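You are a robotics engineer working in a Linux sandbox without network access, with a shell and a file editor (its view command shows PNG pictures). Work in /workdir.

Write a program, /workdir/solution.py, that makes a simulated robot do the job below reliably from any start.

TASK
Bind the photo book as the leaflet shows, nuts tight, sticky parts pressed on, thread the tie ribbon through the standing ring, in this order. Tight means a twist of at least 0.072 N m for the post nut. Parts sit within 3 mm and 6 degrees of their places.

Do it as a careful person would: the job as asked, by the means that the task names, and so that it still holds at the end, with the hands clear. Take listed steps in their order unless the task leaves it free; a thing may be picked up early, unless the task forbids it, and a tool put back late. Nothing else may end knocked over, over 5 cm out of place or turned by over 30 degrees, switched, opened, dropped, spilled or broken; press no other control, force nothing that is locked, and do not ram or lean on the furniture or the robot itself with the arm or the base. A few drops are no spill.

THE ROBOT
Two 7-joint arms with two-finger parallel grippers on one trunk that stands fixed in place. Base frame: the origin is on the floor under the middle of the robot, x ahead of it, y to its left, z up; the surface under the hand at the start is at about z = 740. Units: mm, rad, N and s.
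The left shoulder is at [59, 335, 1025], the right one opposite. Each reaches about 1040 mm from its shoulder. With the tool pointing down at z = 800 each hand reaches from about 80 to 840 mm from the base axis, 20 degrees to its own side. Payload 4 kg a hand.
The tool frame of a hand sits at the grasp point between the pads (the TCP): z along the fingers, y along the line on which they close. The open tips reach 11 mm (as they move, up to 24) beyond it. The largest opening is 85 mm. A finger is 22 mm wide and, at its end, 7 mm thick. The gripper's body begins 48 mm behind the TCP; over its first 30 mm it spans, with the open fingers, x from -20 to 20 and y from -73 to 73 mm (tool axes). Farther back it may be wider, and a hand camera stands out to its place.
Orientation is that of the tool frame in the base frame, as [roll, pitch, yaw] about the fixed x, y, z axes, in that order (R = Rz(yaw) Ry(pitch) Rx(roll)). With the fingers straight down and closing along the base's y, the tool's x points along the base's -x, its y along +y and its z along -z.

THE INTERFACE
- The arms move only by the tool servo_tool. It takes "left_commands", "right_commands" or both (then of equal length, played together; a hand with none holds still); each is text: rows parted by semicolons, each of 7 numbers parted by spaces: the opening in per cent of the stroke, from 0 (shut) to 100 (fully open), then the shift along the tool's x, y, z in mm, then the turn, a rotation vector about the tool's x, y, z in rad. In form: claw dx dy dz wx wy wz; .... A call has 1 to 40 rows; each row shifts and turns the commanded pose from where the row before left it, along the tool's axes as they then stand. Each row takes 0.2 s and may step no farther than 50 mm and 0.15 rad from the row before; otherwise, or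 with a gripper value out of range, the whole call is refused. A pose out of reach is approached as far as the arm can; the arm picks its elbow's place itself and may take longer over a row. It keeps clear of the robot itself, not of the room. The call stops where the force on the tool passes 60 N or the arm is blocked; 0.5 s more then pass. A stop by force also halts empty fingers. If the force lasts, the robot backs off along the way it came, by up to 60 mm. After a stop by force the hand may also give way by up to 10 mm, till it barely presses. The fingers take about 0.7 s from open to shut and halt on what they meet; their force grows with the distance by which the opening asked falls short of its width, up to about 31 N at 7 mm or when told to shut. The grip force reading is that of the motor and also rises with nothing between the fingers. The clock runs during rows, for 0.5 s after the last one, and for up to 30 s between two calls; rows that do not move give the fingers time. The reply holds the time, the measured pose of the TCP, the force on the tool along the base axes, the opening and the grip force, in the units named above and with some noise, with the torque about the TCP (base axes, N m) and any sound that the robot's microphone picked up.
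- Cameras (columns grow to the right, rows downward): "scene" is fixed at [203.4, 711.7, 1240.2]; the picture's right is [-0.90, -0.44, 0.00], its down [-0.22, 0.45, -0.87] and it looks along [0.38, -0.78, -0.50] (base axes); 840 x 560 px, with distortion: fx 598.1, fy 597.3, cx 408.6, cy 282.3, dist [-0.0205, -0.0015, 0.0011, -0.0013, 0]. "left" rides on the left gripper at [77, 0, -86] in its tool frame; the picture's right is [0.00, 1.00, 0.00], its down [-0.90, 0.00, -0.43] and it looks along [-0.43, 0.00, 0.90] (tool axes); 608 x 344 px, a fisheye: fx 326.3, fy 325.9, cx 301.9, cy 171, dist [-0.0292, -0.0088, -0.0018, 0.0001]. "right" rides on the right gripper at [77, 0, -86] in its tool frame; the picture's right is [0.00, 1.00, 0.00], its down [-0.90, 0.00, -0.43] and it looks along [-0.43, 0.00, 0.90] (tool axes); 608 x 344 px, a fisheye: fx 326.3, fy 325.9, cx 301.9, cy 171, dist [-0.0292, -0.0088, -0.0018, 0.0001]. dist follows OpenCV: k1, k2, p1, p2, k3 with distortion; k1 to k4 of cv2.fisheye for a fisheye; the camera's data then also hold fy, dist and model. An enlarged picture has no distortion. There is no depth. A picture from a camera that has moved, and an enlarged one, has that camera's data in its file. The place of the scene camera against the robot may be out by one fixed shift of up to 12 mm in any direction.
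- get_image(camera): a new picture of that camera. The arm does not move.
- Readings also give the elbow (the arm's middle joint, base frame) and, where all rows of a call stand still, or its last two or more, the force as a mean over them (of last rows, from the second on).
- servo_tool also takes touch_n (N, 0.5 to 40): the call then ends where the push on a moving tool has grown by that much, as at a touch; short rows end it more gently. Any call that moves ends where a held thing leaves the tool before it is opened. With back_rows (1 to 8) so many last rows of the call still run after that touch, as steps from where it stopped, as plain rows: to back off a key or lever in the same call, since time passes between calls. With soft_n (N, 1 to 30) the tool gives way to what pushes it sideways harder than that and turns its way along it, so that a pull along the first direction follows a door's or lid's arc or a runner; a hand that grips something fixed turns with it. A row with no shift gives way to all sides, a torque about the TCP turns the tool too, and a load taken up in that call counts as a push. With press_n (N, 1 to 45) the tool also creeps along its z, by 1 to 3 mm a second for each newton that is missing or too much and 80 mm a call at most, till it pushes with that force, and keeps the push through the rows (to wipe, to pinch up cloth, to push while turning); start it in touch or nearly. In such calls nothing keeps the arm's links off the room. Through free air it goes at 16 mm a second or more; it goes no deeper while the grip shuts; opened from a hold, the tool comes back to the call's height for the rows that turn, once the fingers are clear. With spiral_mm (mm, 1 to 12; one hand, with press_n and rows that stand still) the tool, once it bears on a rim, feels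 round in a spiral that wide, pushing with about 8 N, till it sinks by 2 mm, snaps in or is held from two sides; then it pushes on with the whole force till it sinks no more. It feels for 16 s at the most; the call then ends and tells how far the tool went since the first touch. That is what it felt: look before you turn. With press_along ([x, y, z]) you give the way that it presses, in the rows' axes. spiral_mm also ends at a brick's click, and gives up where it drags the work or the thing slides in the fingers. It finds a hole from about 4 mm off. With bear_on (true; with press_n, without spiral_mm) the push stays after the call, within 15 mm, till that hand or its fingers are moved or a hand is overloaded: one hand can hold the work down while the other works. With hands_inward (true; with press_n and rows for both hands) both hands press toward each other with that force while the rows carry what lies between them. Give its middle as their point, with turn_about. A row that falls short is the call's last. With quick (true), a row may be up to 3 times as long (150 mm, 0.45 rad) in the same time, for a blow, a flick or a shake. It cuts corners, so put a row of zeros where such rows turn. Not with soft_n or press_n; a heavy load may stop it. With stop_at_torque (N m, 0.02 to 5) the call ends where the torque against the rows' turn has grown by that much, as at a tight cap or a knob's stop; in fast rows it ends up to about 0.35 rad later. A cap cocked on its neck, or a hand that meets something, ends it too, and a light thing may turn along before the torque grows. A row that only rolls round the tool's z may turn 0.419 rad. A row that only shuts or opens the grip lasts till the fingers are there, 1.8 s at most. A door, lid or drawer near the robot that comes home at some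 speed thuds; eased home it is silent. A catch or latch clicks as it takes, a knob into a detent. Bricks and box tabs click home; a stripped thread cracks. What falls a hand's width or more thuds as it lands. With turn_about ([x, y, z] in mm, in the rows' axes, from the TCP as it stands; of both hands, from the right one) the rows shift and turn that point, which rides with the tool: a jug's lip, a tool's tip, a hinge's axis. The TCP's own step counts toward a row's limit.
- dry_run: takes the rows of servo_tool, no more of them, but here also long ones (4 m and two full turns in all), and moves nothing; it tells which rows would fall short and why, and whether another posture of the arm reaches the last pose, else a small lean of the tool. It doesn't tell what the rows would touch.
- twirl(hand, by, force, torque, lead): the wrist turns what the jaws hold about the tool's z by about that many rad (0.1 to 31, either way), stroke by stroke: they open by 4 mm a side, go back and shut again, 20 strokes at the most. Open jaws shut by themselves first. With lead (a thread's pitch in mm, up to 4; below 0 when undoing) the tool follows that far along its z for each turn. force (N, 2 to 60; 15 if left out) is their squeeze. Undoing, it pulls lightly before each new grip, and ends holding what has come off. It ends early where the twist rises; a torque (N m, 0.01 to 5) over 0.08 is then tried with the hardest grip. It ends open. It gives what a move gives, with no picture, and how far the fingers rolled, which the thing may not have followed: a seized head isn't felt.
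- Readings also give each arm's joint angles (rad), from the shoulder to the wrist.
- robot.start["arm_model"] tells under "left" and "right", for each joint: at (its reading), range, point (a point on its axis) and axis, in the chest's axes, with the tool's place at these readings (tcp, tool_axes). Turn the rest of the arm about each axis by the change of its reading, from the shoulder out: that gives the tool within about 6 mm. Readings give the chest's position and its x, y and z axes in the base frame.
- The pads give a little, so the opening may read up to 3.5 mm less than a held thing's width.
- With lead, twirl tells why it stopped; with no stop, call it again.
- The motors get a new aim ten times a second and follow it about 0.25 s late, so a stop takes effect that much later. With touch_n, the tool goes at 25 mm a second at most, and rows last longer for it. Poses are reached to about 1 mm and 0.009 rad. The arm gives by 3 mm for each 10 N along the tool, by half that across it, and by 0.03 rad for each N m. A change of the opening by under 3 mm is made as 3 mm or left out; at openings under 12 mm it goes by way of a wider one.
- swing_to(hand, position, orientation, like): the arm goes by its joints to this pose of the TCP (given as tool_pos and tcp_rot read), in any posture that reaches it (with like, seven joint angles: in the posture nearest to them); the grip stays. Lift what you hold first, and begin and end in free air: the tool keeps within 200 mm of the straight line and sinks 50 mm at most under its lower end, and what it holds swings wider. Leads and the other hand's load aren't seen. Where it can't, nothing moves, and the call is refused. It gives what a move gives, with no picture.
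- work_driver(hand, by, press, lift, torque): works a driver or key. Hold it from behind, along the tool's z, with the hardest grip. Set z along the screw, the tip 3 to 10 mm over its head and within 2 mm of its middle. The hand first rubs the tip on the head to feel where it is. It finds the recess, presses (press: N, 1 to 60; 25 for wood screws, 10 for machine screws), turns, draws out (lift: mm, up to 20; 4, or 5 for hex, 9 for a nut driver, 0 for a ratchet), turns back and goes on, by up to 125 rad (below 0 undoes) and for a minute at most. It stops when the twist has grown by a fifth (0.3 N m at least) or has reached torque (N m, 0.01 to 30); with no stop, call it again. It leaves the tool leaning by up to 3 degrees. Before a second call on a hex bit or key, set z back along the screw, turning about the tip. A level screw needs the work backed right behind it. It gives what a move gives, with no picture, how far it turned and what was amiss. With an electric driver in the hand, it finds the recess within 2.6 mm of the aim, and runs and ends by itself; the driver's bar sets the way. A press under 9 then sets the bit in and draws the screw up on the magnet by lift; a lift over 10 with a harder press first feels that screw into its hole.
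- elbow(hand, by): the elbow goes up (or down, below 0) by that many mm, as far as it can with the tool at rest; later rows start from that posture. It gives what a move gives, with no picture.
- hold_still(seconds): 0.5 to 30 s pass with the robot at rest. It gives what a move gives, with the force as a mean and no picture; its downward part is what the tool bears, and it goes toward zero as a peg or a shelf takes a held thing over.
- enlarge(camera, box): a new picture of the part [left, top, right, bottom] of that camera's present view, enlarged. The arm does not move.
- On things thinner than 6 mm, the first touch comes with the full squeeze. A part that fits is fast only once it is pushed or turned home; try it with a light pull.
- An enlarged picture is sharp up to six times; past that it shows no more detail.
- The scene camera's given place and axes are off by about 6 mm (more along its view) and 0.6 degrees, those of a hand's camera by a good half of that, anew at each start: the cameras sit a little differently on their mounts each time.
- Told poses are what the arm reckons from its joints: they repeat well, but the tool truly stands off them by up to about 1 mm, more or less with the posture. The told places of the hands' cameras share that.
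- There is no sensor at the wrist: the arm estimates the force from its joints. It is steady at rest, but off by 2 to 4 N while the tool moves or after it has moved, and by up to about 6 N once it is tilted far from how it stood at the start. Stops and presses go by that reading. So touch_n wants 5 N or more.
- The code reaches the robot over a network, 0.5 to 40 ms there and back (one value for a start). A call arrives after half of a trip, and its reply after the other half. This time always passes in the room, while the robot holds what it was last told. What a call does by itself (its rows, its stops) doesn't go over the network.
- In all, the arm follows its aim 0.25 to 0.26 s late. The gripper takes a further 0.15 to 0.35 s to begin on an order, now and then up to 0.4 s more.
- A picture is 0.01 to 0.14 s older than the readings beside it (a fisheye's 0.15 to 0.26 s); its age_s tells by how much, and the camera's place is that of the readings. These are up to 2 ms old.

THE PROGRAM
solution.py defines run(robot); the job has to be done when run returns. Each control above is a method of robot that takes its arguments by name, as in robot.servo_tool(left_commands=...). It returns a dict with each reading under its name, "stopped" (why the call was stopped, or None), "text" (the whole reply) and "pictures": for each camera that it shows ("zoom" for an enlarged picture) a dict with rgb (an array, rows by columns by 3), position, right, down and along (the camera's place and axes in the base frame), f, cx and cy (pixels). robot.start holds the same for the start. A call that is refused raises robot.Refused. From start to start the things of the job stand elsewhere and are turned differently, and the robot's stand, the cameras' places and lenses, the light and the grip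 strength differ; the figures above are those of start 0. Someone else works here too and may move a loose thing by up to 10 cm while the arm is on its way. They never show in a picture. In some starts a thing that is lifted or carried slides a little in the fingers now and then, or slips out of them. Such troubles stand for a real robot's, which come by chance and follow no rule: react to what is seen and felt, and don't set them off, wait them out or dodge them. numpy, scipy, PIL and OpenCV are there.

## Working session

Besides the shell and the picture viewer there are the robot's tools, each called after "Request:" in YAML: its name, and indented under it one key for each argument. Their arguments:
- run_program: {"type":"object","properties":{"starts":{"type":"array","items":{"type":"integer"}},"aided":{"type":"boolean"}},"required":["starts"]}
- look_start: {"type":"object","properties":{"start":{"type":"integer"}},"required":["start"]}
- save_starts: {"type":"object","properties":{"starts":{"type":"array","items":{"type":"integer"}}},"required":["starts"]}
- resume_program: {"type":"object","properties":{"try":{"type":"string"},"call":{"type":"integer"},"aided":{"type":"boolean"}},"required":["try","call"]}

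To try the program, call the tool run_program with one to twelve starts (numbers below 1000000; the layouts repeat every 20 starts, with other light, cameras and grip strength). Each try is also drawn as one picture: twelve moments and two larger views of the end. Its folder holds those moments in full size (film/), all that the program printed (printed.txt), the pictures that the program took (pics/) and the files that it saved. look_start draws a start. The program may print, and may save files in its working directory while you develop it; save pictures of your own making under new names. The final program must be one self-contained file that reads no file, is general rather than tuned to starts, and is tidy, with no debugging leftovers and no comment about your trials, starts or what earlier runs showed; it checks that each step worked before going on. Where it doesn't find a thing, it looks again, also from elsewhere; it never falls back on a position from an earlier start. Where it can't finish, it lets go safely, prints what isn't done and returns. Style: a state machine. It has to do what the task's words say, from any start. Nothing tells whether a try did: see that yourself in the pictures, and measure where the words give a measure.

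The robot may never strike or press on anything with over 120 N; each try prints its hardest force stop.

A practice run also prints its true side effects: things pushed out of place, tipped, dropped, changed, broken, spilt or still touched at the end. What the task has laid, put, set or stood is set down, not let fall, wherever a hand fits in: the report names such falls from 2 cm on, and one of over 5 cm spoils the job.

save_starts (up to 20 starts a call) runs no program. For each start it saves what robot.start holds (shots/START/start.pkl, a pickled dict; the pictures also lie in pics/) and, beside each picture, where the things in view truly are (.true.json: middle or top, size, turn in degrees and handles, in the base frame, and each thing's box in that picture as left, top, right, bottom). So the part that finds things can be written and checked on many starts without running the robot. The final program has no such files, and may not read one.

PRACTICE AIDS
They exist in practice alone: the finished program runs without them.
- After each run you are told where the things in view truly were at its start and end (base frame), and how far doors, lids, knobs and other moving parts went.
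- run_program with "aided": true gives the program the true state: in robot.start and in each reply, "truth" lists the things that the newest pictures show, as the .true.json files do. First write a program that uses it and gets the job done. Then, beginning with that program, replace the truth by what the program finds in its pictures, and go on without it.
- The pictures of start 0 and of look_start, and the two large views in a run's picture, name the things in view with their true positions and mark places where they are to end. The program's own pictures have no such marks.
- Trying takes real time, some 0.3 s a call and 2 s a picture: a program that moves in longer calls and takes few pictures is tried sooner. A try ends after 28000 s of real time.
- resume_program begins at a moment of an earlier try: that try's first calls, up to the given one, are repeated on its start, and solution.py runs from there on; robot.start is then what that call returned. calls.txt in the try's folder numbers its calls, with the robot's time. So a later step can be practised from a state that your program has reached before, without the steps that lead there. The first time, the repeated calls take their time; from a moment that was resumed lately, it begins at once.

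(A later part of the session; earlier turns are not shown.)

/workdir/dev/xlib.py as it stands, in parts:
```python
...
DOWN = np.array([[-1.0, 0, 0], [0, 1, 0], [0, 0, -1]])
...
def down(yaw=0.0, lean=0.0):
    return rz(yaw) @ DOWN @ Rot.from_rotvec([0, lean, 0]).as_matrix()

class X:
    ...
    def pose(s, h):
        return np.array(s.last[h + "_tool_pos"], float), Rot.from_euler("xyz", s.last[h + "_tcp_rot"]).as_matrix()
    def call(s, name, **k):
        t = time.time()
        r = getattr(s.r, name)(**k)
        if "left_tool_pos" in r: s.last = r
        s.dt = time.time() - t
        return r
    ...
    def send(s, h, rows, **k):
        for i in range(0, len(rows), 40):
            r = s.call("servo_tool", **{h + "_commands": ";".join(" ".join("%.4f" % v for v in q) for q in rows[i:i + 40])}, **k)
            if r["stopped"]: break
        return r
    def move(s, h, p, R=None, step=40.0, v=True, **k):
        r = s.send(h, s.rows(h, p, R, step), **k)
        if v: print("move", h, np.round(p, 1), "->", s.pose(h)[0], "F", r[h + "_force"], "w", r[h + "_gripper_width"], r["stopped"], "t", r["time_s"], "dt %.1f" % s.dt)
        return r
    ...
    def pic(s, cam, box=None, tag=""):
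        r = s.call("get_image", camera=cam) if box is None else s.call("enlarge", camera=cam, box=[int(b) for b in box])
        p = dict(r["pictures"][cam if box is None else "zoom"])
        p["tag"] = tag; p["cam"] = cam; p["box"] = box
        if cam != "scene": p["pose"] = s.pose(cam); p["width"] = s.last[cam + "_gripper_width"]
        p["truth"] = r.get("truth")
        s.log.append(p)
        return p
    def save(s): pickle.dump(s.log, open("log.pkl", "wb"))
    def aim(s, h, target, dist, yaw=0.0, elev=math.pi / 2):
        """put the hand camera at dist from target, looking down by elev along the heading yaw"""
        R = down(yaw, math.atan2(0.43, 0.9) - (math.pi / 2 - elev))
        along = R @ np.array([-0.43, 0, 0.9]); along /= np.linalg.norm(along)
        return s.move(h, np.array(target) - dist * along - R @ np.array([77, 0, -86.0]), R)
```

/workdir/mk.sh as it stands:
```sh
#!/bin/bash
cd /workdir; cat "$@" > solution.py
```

```bash
cd /workdir; head -c 3000 runs/003_start3/printed.txt | head -40; ls runs/003_start3 runs/003_start3/pics | tr '\n' ' '; cat > dev/view.py <<'EOF'
import sys,glob,pickle
import numpy as np, cv2
def sheet(ims, out, cols=3, size=560, labels=None):
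    n=len(ims); rows=(n+cols-1)//cols
    hs=max(int(size*im.shape[0]/im.shape[1]) for im in ims)
    W=np.zeros((rows*hs,cols*size,3),np.uint8)
    for i,im in enumerate(ims):
        if im.ndim==2: im=np.dstack([im]*3)
        s=size/im.shape[1]; t=cv2.resize(im,(size,int(im.shape[0]*s)),interpolation=cv2.INTER_AREA if s<1 else cv2.INTER_CUBIC)
        t=np.ascontiguousarray(t)
        if labels: cv2.putText(t,str(labels[i]),(4,16),0,0.55,(0,0,0),3);cv2.putText(t,str(labels[i]),(4,16),0,0.55,(255,255,0),1)
        W[(i//cols)*hs:(i//cols)*hs+t.shape[0],(i%cols)*size:(i%cols+1)*size]=t
    cv2.imwrite(out,W[:,:,::-1])
if __name__=="__main__":
    run=glob.glob(f"/workdir/runs/{sys.argv[1]}*")[0]
    cols=int(sys.argv[2]); size=int(sys.argv[3])
    ims=[];lab=[]
    for a in sys.argv[4:]:
        if '-' in a: lo,hi=map(int,a.split('-')); ids=range(lo,hi+1)
        else: ids=[int(a)]
        for i in ids:
            for f in sorted(glob.glob(f"{run}/pics/{i:03d}_*.png")):
                ims.append(cv2.imread(f)[:,:,::-1]); lab.append(f.split('/')[-1][:-4])
    sheet(ims,"/workdir/tmp/a.png",cols,size,lab)
EOF
python3 dev/view.py 003 3 560 2 3 6 8 10 12 14
```

```text
move left [ 500  250 1000] -> [500.4 249.9 999.5] F [0.4, 2.2, -1.8] w 85.1 None t 1.4 dt 0.7
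time_s: 1.4
left_tool_pos: [500.4, 249.9, 999.5]
left_tcp_rot: [3.14, -0.001, -3.14]
left_force: [0.4, 2.2, -1.8]
left_torque: [-0.21, 0.09, -0.09]
left_gripper_width: 85.1
left_gripper_force: 0.1
left_joint angles: [-0.408, 0.536, -0.937, 1.527, 0.44, 1.307, 2.56]
left_elbow: [250.1, 421.0, 1389.0]
right_tool_pos: [489.5, -235.8, 1058.7]
right_tcp_rot: [3.14, 0.002, -3.142]
right_force: [-1.0, -0.6, 0.5]
right_torque: [0.01, -0.12, 0.06]
right_gripper_width: 85.1
right_gripper_force: 0.0
right_joint angles: [-0.475, 0.552, -1.173, 1.414, 0.506, 1.503, 2.466]
right_elbow: [248.0, -437.0, 1386.1]
left joints allow a turn about the tool's z of: [1.047, -6.283]
chest position: [0.1, -0.0, 1024.7]
chest axes: [[1.0, 0.0, 0.0], [0.0, 1.0, 0.0], [0.0, 0.0, 1.0]]
dict_keys(['stopped', 'text', 'time_s', 'left_tool_pos', 'left_tcp_rot', 'left_force', 'left_torque', 'left_gripper_width', 'left_gripper_force', 'left_joint angles', 'left_elbow', 'right_tool_pos', 'right_tcp_rot', 'right_force', 'right_torque', 'right_gripper_width', 'right_gripper_force', 'right_joint angles', 'right_elbow', "left joints allow a turn about the tool's z of", 'chest position', 'chest axes', 'pictures']) dict_keys([])
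0.919384241104126
0.9274966716766357 {'position': array([ 423.2,  249.2, 1085.7]), 'right': array([-0.0033,  1.    ,  0.0017]), 'down': array([0.9034, 0.0023, 0.4287]), 'along': array([ 0.4287,  0.003 , -0.9034]), 'f': 946.4, 'cx': 303.4, 'cy': 303.8, 'age_s': 0.164, 'tag': '', 'cam': 'left', 'box': [202, 114, 402, 228], 'pose': (array([500.4, 249.9, 999.5]), array([[-0.99999823, -0.00159106, -0.00100253],
       [-0.00159265,  0.99999747,  0.00159106],
       [ 0.001     ,  0.00159265, -0.99999823]])), 'width': 85.1} (608, 608, 3)
0.7925827503204346 {'position': array([ 423.2,  249.2, 1085.7]), 'right': array([-0.0034,  1.    ,  0.0016]), 'down': array([0.9033, 0.0024, 0.4289]), 'along': array([ 0.4289,  0.003 , -0.9033]), 'f': 141.7, 'cx': 303.8, 'cy': 303.8, 'age_s': 0.157, 'tag': '', 'cam': 'left', 'box': [0, 0, 608, 344], 'pose': (array([500.4, 249.9, 999.5]), array([[-0.99999823, -0.00159106, -0.00100253],
       [-0.00159265,  0.99999747,  0.00159106],
       [ 0.001     ,  0.00159265, -0.99999823]])), 'width': 85.1} (608, 608, 3)
0.718275785446167 {'position': array([ 423.2,  249.3, 1085.7]), 'right': array([-0.0035,  1.    ,  0.0016]), 'down': array([0.9032, 0.0025, 0.4291]), 'along': array([ 0.4291,  0.0029, -0.9032]), 'f': 1285.0, 'cx': -403.8, 'cy': 794.7, 'age_s': 0.16, 'tag': '', 'cam': 'left', 'box': [400, 20, 500, 120], 'pose': (array([500.4, 249.9, 999.5]), array([[-0.99999823, -0.00159106, -0.00100253],
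       [-0.00159265,  0.99999747,  0.00159106],
       [ 0.001     ,  0.00159265, -0.99999823]])), 'width': 85.1} (608, 608, 3)
move left [ 500  350 1000] -> [ 500.   349.8 1000.6] F [2.2, 0.4, 0.0] w 85.1 None t 2.7 dt 0.6
move right [622.4  60.  934.2] runs/003_start3: calls.txt film film.png log.pkl pics printed.txt solution.py  runs/003_start3/pics: 000_left.json 000_left.png 000_right.json 000_right.png 000_scene.json 000_scene.png 002_left.json 002_left.png 003_zoom.json 003_zoom.png 004_zoom.json 004_zoom.png 005_zoom.json 005_zoom.png 009_right.json 009_right.png 010_zoom.json 010_zoom.png 012_right.json 012_right.png 013_zoom.json 013_zoom.png 016_right.json 016_right.png 017_zoom.json 017_zoom.png 019_right.json 019_right.png 020_zoom.json 020_zoom.png 022_right.json 022_right.png 023_zoom.json 023_zoom.png 
```

View /workdir/tmp/a.png

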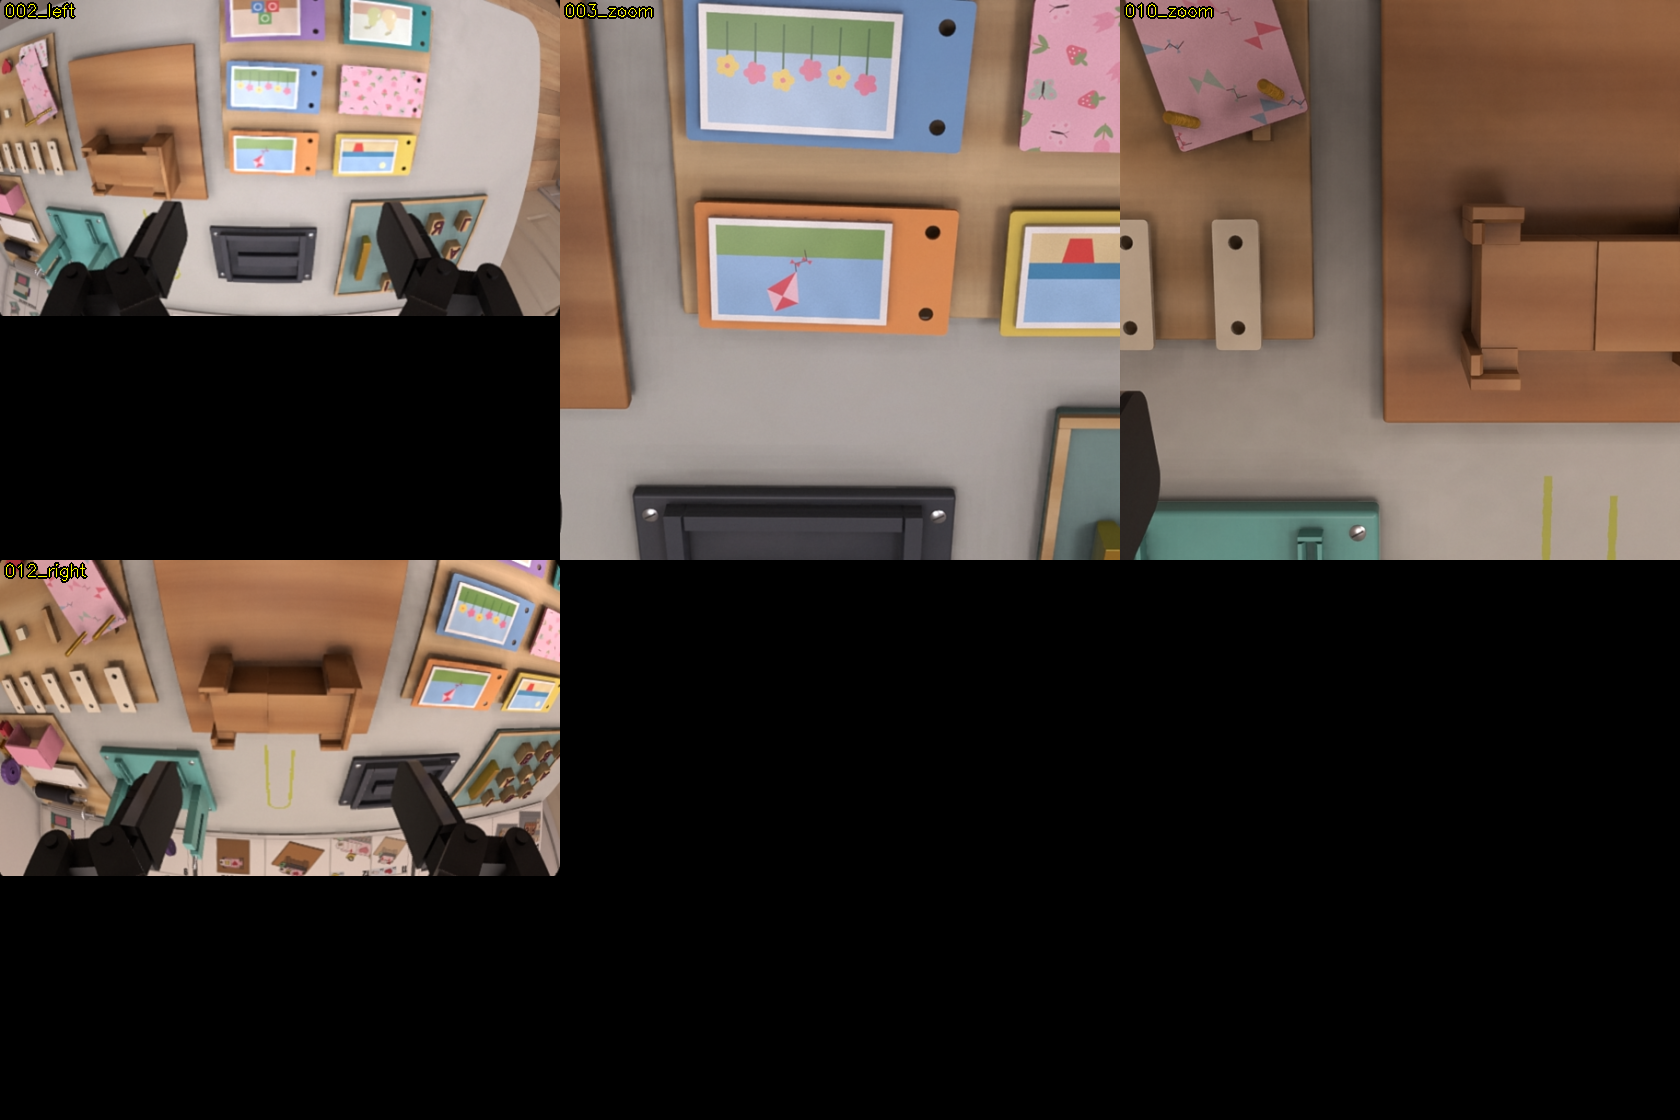

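View /workdir/runs/003_start3/film.png

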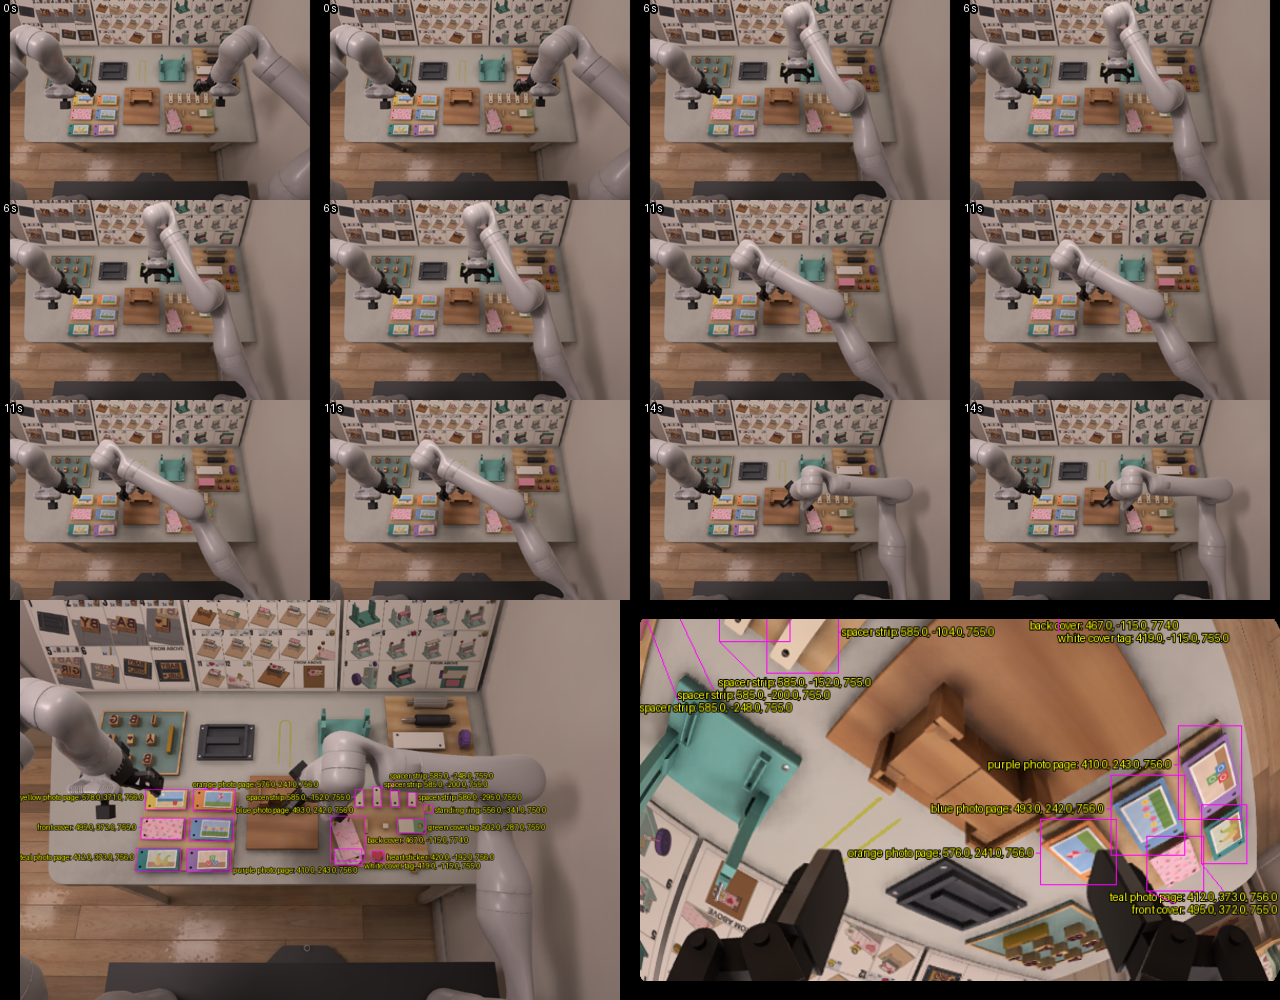

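```bash
cd /workdir; python3 -c "
import pickle,json,numpy as np
for i in range(20):
    s=pickle.load(open(f'shots/{i}/start.pkl','rb'))
    d=json.load(open(f'shots/{i}/pics/000_scene.true.json'))['things']
    fc=[t for t in d if t['name']=='front cover']; h=[t for t in d if t['name']=='heart sticker']
    print(i,s['left_tool_pos'],s['left_tcp_rot'],s['right_tool_pos'],s['right_tcp_rot'],s['left_joint angles'],s['right_joint angles'],s['pictures']['scene']['position'],s['chest position'][2])
" | cut -c1-260; cat runs/003_start3/calls.txt | tr '\n' ';'
```

```text
0 [509.8, 187.9, 1049.0] [-3.142, 0.0, -3.142] [478.2, -259.5, 1082.8] [-3.141, 0.002, 3.142] [-0.18, 0.515, -0.82, 1.33, 0.37, 1.452, 2.525] [-0.578, 0.531, -1.262, 1.398, 0.504, 1.566, 2.501] [ 203.4  711.7 1240.2] 1024.6
1 [444.4, 115.3, 1088.6] [3.142, 0.0, -3.141] [522.5, -333.7, 991.8] [3.142, 0.002, -3.14] [0.243, 0.337, -0.391, 1.34, 0.126, 1.491, 2.52] [0.628, 0.548, 1.03, 1.543, -0.48, 1.321, -2.684] [ 426.4  171.7 1808.9] 1024.7
2 [450.8, 90.0, 1057.2] [-3.14, -0.001, -3.142] [508.0, -287.1, 989.6] [3.142, 0.0, -3.141] [0.26, 0.398, -0.44, 1.363, 0.166, 1.417, 2.447] [-0.522, 0.578, -1.004, 1.541, 0.499, 1.299, 2.597] [ 335.5  275.4 2136. ] 1024.8
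3 [473.1, 267.3, 1082.6] [3.14, 0.0, -3.14] [489.5, -235.7, 1058.7] [3.14, 0.002, -3.142] [-0.511, 0.41, -1.004, 1.419, 0.344, 1.497, 2.662] [-0.475, 0.552, -1.173, 1.414, 0.506, 1.503, 2.466] [ 173.4  -12.1 1806.2] 1024.7
4 [514.4, 175.9, 1033.4] [3.142, 0.0, -3.14] [469.6, -272.5, 1084.7] [-3.14, 0.003, -3.135] [0.049, 0.463, -0.445, 1.347, 0.197, 1.375, 2.651] [-0.649, 0.527, -1.318, 1.428, 0.513, 1.567, 2.515] [ 275.7 1001.6 1607.7] 1024.8
5 [438.9, 137.1, 1057.8] [-3.14, 0.0, -3.14] [506.3, -357.7, 1037.3] [3.142, 0.001, -3.14] [0.094, 0.326, -0.524, 1.473, 0.162, 1.384, 2.517] [0.653, 0.504, 1.152, 1.494, -0.461, 1.44, -2.63] [ 545.8   55.7 1813.2] 1024.8
6 [489.1, 236.3, 988.5] [-3.14, -0.002, -3.14] [423.5, -179.3, 1086.5] [3.142, 0.002, 3.141] [-0.244, 0.447, -0.674, 1.585, 0.29, 1.215, 2.656] [-0.208, 0.281, -0.803, 1.489, 0.202, 1.456, 2.545] [ 453.7 -280.3 1796.5] 1024.9
7 [440.0, 133.1, 1073.2] [-3.14, 0.0, 3.14] [504.8, -372.2, 1016.5] [-3.14, 0.0, -3.141] [-0.045, 0.372, -0.766, 1.419, 0.257, 1.45, 2.426] [0.531, 0.457, 0.955, 1.539, -0.379, 1.34, -2.677] [ 469.7  142.8 1765.8] 1024.5
8 [497.8, 218.1, 1006.6] [-3.142, 0.0, -3.141] [441.1, -129.3, 1090.4] [-3.141, 0.0, -3.141] [-0.456, 0.702, -1.29, 1.494, 0.675, 1.45, 2.29] [0.145, 0.323, -0.485, 1.365, 0.148, 1.489, 2.52] [ 492.2  226.4 1866.5] 1024.8
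9 [497.5, 218.2, 1013.6] [-3.14, 0.0, -3.136] [472.0, -271.4, 1089.5] [3.141, 0.002, 3.14] [-0.178, 0.445, -0.648, 1.491, 0.271, 1.297, 2.642] [-0.634, 0.52, -1.295, 1.407, 0.499, 1.578, 2.522] [ 171.6 -154.5 1817.9] 1024.9
10 [426.2, 172.7, 1073.8] [-3.142, 0.0, 3.141] [515.9, -170.4, 1041.4] [3.141, 0.0, 3.14] [-0.049, 0.264, -0.597, 1.511, 0.148, 1.412, 2.587] [-0.086, 0.522, -0.721, 1.307, 0.339, 1.435, 2.527] [ 502.2  235.  1793.9] 1024.6
11 [530.5, 119.0, 1007.2] [3.14, 0.0, -3.14] [467.6, -277.5, 1031.4] [3.142, 0.0, -3.142] [0.098, 0.592, -0.585, 1.265, 0.319, 1.377, 2.477] [-0.698, 0.66, -1.445, 1.571, 0.654, 1.492, 2.368] [ 521.4 -333.6 1868. ] 1024.8
12 [522.9, 145.9, 996.9] [3.14, 0.0, -3.14] [520.2, -351.1, 1021.3] [-3.14, 0.002, 3.141] [-0.016, 0.581, -0.679, 1.354, 0.363, 1.332, 2.47] [-0.723, 0.682, -1.253, 1.435, 0.648, 1.48, 2.627] [ 348.5 -124.8 1896.3] 1024.7
13 [482.8, 248.3, 1059.5] [-3.142, 0.0, -3.141] [440.4, -134.5, 1050.3] [3.138, 0.002, 3.138] [-0.34, 0.394, -0.787, 1.443, 0.279, 1.419, 2.691] [0.014, 0.36, -0.653, 1.484, 0.218, 1.37, 2.457] [ 440.1 -159.9 1834.1] 1024.9
14 [450.1, 96.4, 1079.4] [-3.142, 0.0, -3.142] [472.5, -267.7, 1065.2] [-3.14, 0.004, -3.14] [0.272, 0.375, -0.405, 1.318, 0.145, 1.478, 2.477] [-0.641, 0.574, -1.351, 1.468, 0.564, 1.538, 2.452] [ 187.6  -86.3 1804. ] 1024.7
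15 [414.6, 197.3, 1078.4] [-3.14, 0.0, -3.141] [425.5, -174.1, 1078.9] [3.14, 0.0, -3.141] [-0.096, 0.204, -0.557, 1.559, 0.108, 1.41, 2.672] [-0.22, 0.304, -0.843, 1.499, 0.227, 1.44, 2.512] [ 417.2 -251.6 1791.7] 1024.7
16 [461.1, 286.8, 1061.4] [-3.14, 0.0, 3.14] [529.8, -118.3, 1015.3] [-3.14, -0.002, 3.141] [-0.677, 0.456, -1.192, 1.52, 0.424, 1.452, 2.615] [0.099, 0.588, -0.588, 1.246, 0.318, 1.4, 2.478] [ 407.2  827.2 1469.8] 1024.8
17 [501.4, 208.3, 1008.8] [-3.141, 0.0, -3.142] [497.2, -221.6, 1036.4] [3.141, 0.004, -3.142] [-0.199, 0.485, -0.728, 1.477, 0.326, 1.306, 2.583] [-0.403, 0.564, -1.093, 1.435, 0.501, 1.44, 2.452] [ 565.2 -142.7 1884.9] 1024.9
18 [537.3, 81.9, 987.9] [-3.141, 0.0, -3.14] [465.9, -281.0, 1071.8] [-3.142, 0.002, -3.142] [0.246, 0.63, -0.436, 1.22, 0.258, 1.346, 2.477] [-0.705, 0.588, -1.424, 1.477, 0.583, 1.567, 2.449] [ 514.8  293.5 1815.6] 1024.8
19 [504.7, 200.9, 1048.8] [-3.14, 0.0, 3.14] [496.0, -222.4, 1036.4] [3.141, 0.0, -3.141] [-0.304, 0.555, -1.012, 1.36, 0.466, 1.475, 2.463] [-0.349, 0.506, -0.951, 1.44, 0.412, 1.405, 2.531] [ 205.1  -82.6 1770.8] 1024.6
1 1.4 s servo_tool;2 1.4 s get_image;3 1.4 s enlarge;4 1.5 s enlarge;5 1.6 s enlarge;6 2.7 s servo_tool;7 5.6 s servo_tool;8 5.6 s get_image;9 5.7 s enlarge;10 7.6 s servo_tool;11 7.7 s get_image;12 7.7 s enlarge;13 10.6 s servo_tool;14 10.6 s get_image;15 10.7 s enlarge;16 12.2 s servo_tool;17 12.2 s get_image;18 12.3 s enlarge;19 13.8 s servo_tool;20 13.9 s get_image;21 13.9 s enlarge;
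```

```bash
cd /workdir; cat > dev/cam.py <<'EOF'
import numpy as np, cv2
def project(p, P):
    P=np.asarray(P,float); d=P-np.array(p["position"])
    x=d@np.array(p["right"]); y=d@np.array(p["down"]); z=d@np.array(p["along"])
    m=p.get("model")
    if m=="fisheye":
        r=np.hypot(x,y)+1e-9; t=np.arctan2(r,z); k=p["dist"]
        td=t*(1+k[0]*t**2+k[1]*t**4+k[2]*t**6+k[3]*t**8); td=np.where(t<1.3,td,9)
        a,b=x/r*td,y/r*td
    else:
        z=np.maximum(z,1e-3); a,b=x/z,y/z
        if m=="radial":
            k1,k2,p1,p2,k3=p["dist"]; r2=np.minimum(a*a+b*b,2); g=1+k1*r2+k2*r2**2+k3*r2**3
            a,b=a*g+2*p1*a*b+p2*(r2+2*a*a), b*g+p1*(r2+2*b*b)+2*p2*a*b
    return np.stack([p["f"]*a+p["cx"],p.get("fy",p["f"])*b+p["cy"]],-1)
def top(p,x0,x1,y0,y1,z,res):
    xs=np.arange(x1,x0,-res); ys=np.arange(y1,y0,-res)
    Xg,Yg=np.meshgrid(xs,ys,indexing="ij")
    uv=project(p,np.stack([Xg,Yg,np.full_like(Xg,z)],-1)).astype(np.float32)
    return cv2.remap(p["rgb"],uv[...,0],uv[...,1],cv2.INTER_CUBIC)
EOF
python3 -c "
import sys; sys.path.insert(0,'dev')
from cam import *; from view import sheet
import pickle
ims=[]
for i in range(20):
    s=pickle.load(open(f'shots/{i}/start.pkl','rb'))
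    im=top(s['pictures']['scene'],200.,950.,-620.,480.,750,2.0)
    for x in range(200,951,100): cv2.putText(im,str(x),(0,int((950-x)/2)),0,0.35,(0,0,255),1)
    for y in range(-600,481,100): cv2.putText(im,str(y),(int((480-y)/2)-10,370),0,0.35,(0,0,255),1)
    for sy in (335,-335): cv2.circle(im,(int((480-sy)/2),int((950-59)/2)),int(725/2),(0,255,0),1)
    ims.append(im)
sheet(ims[:12],'tmp/a.png',3,550,list(range(12)))
sheet(ims[12:],'tmp/b.png',3,550,list(range(12,20)))
"
```

```text
(no output)
```

View /workdir/tmp/a.png

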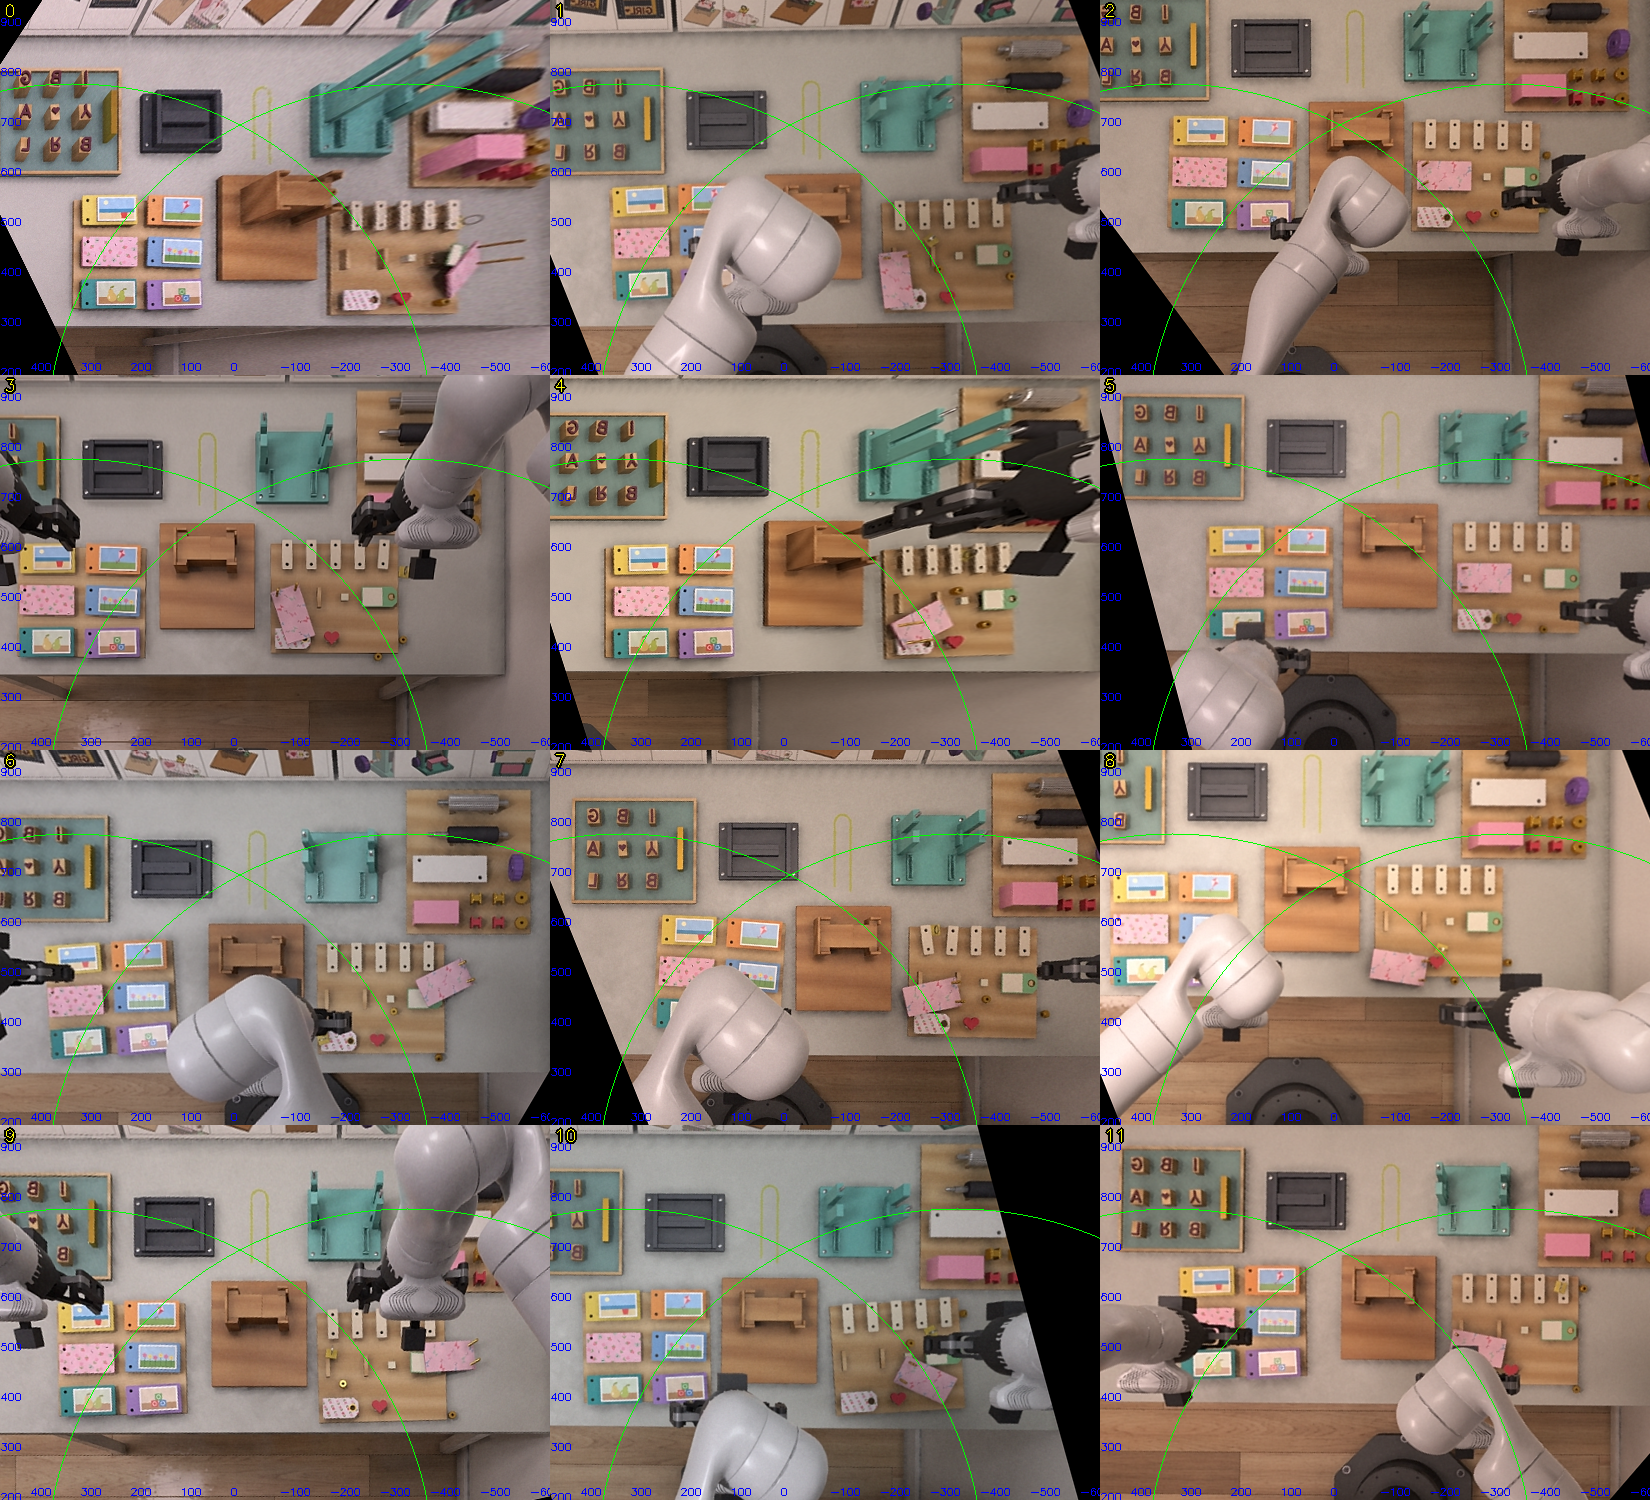

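View /workdir/tmp/b.png

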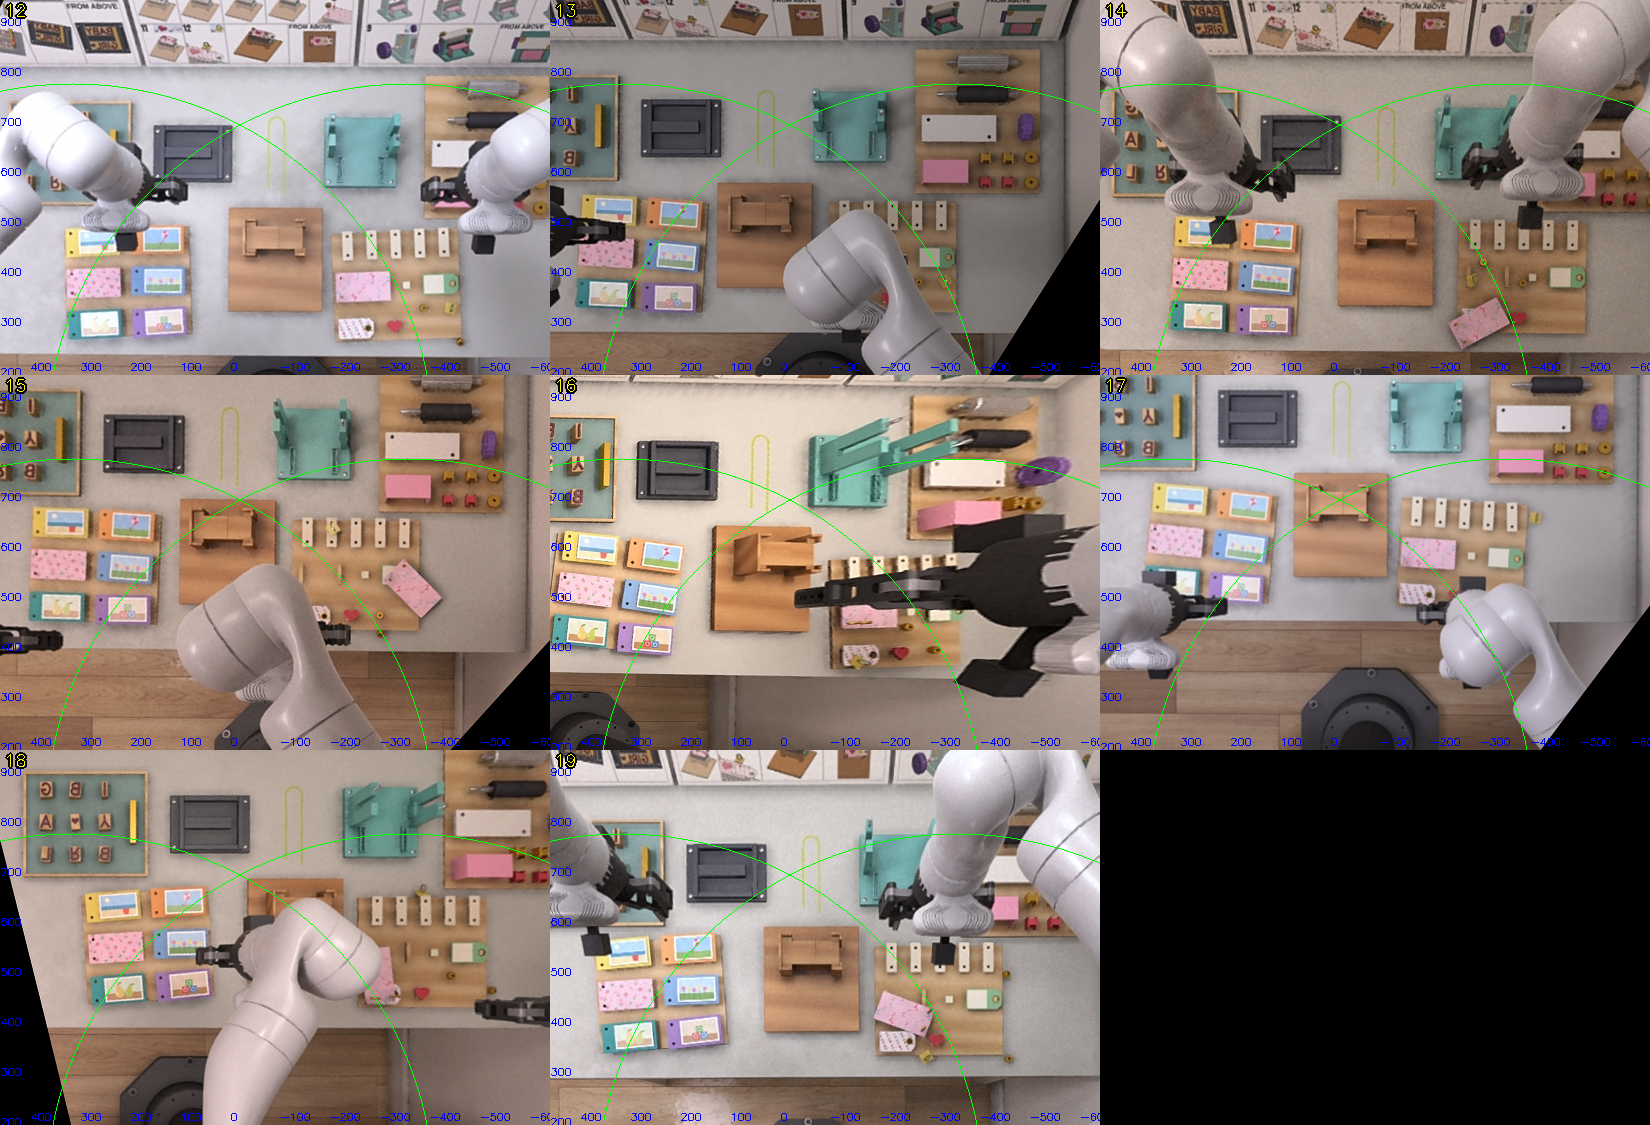

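```bash
cd /workdir; python3 dev/view.py 003 3 560 4 13 17 20 23 22
```

```text
(no output)
```

View /workdir/tmp/a.png

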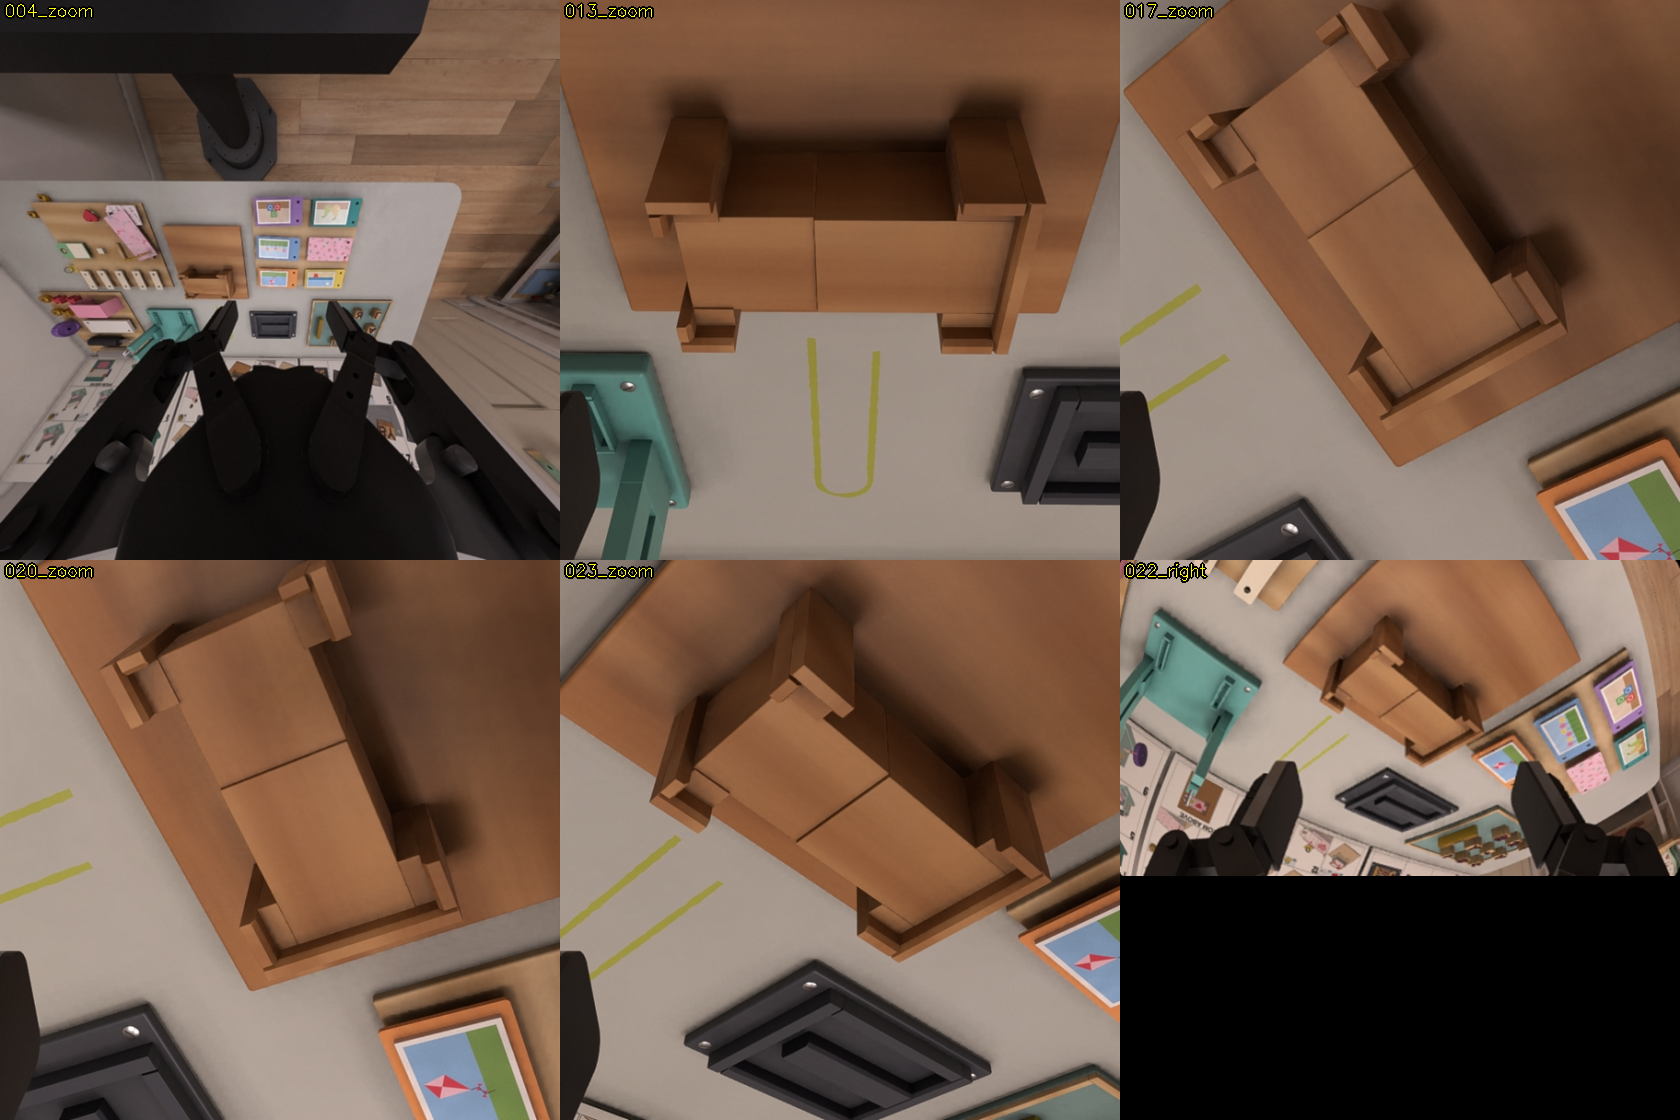

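```bash
cd /workdir
cat > dev/e2.py <<'EOF'
def box_for(p, P, half):
    d = np.array(P) - p["position"]; x, y, z = d @ p["right"], d @ p["down"], d @ p["along"]
    r = math.hypot(x, y) + 1e-9; t = math.atan2(r, z)
    u, v = 304 + 326 * t * x / r, 172 + 326 * t * y / r
    h = 326 * half / np.linalg.norm(d)
    return [max(0, u - h), max(0, v - h), min(608, u + h), min(344, v + h)]
def cam_of(x, h):
    p, R = x.pose(h)
    return dict(position=p + R @ [77, 0, -86], right=R @ [0, 1, 0], down=R @ [-0.9026, 0, -0.4305], along=R @ [-0.4305, 0, 0.9026])
def still(x, h): x.send(h, [[x.grip[h], 0, 0, 0, 0, 0, 0]] * 2)
def look(x, h, P, half, tag):
    return x.pic(h, box_for(cam_of(x, h), P, half), tag)
def run(robot):
    x = X(robot)
    T = {t["name"]: t for t in robot.start["truth"]}
    x.pic("scene", None, "scene")
    for h, s in (("right", -1), ("left", 1)):
        r = x.call("swing_to", hand=h, position=[470, s * 260, 1050], orientation=[math.pi, 0, math.pi], like=[-0.5, 0.5, -1.1, 1.45, 0.45, 1.45, 2.55])
        print(r[h + "_joint angles"], r[h + "_tool_pos"], r["time_s"])
    for h in ("left", "right"):
        x.pic(h, None, "wide"); x.pic(h, [54, 0, 554, 300], "widez")
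    L = np.array(T["blue photo page"]["centre"]) + [0, 65, 0]
    Rb = np.array(T["heart sticker"]["centre"]) + [83, 0, 0]
    J = (L + Rb) / 2 + [83, 0, 0]
    for h, s, C in (("left", 1, L), ("right", -1, Rb)):
        x.aim(h, [C[0] + 330, J[1], 900], 420, math.atan2(J[1] - s * 335, C[0] + 300), math.radians(30)) if h == "left" else None
        if h == "left":
            still(x, h); look(x, h, [C[0] + 440, J[1], 860], 230, "leaflet")
        for yaw, el, d in ((0, 65, 330), (45, 80, 260), (90, 65, 260), (90, 90, 330), (135, 70, 260), (180, 80, 260)):
            x.aim(h, C, d, s * math.radians(yaw), math.radians(el)); still(x, h)
            look(x, h, C, 150, "cal")
            if h == "right" and el == 90:
                for dx in (-60, 60):
                    for dy in (-80, 80): look(x, h, C + [dx, dy - 10, 0], 90, "quad")
        x.move(h, [400, s * 330, 1000], down(s * math.pi / 2))
    x.save()
EOF
./mk.sh dev/xlib.py dev/e2.py
```

```text
(no output)
```

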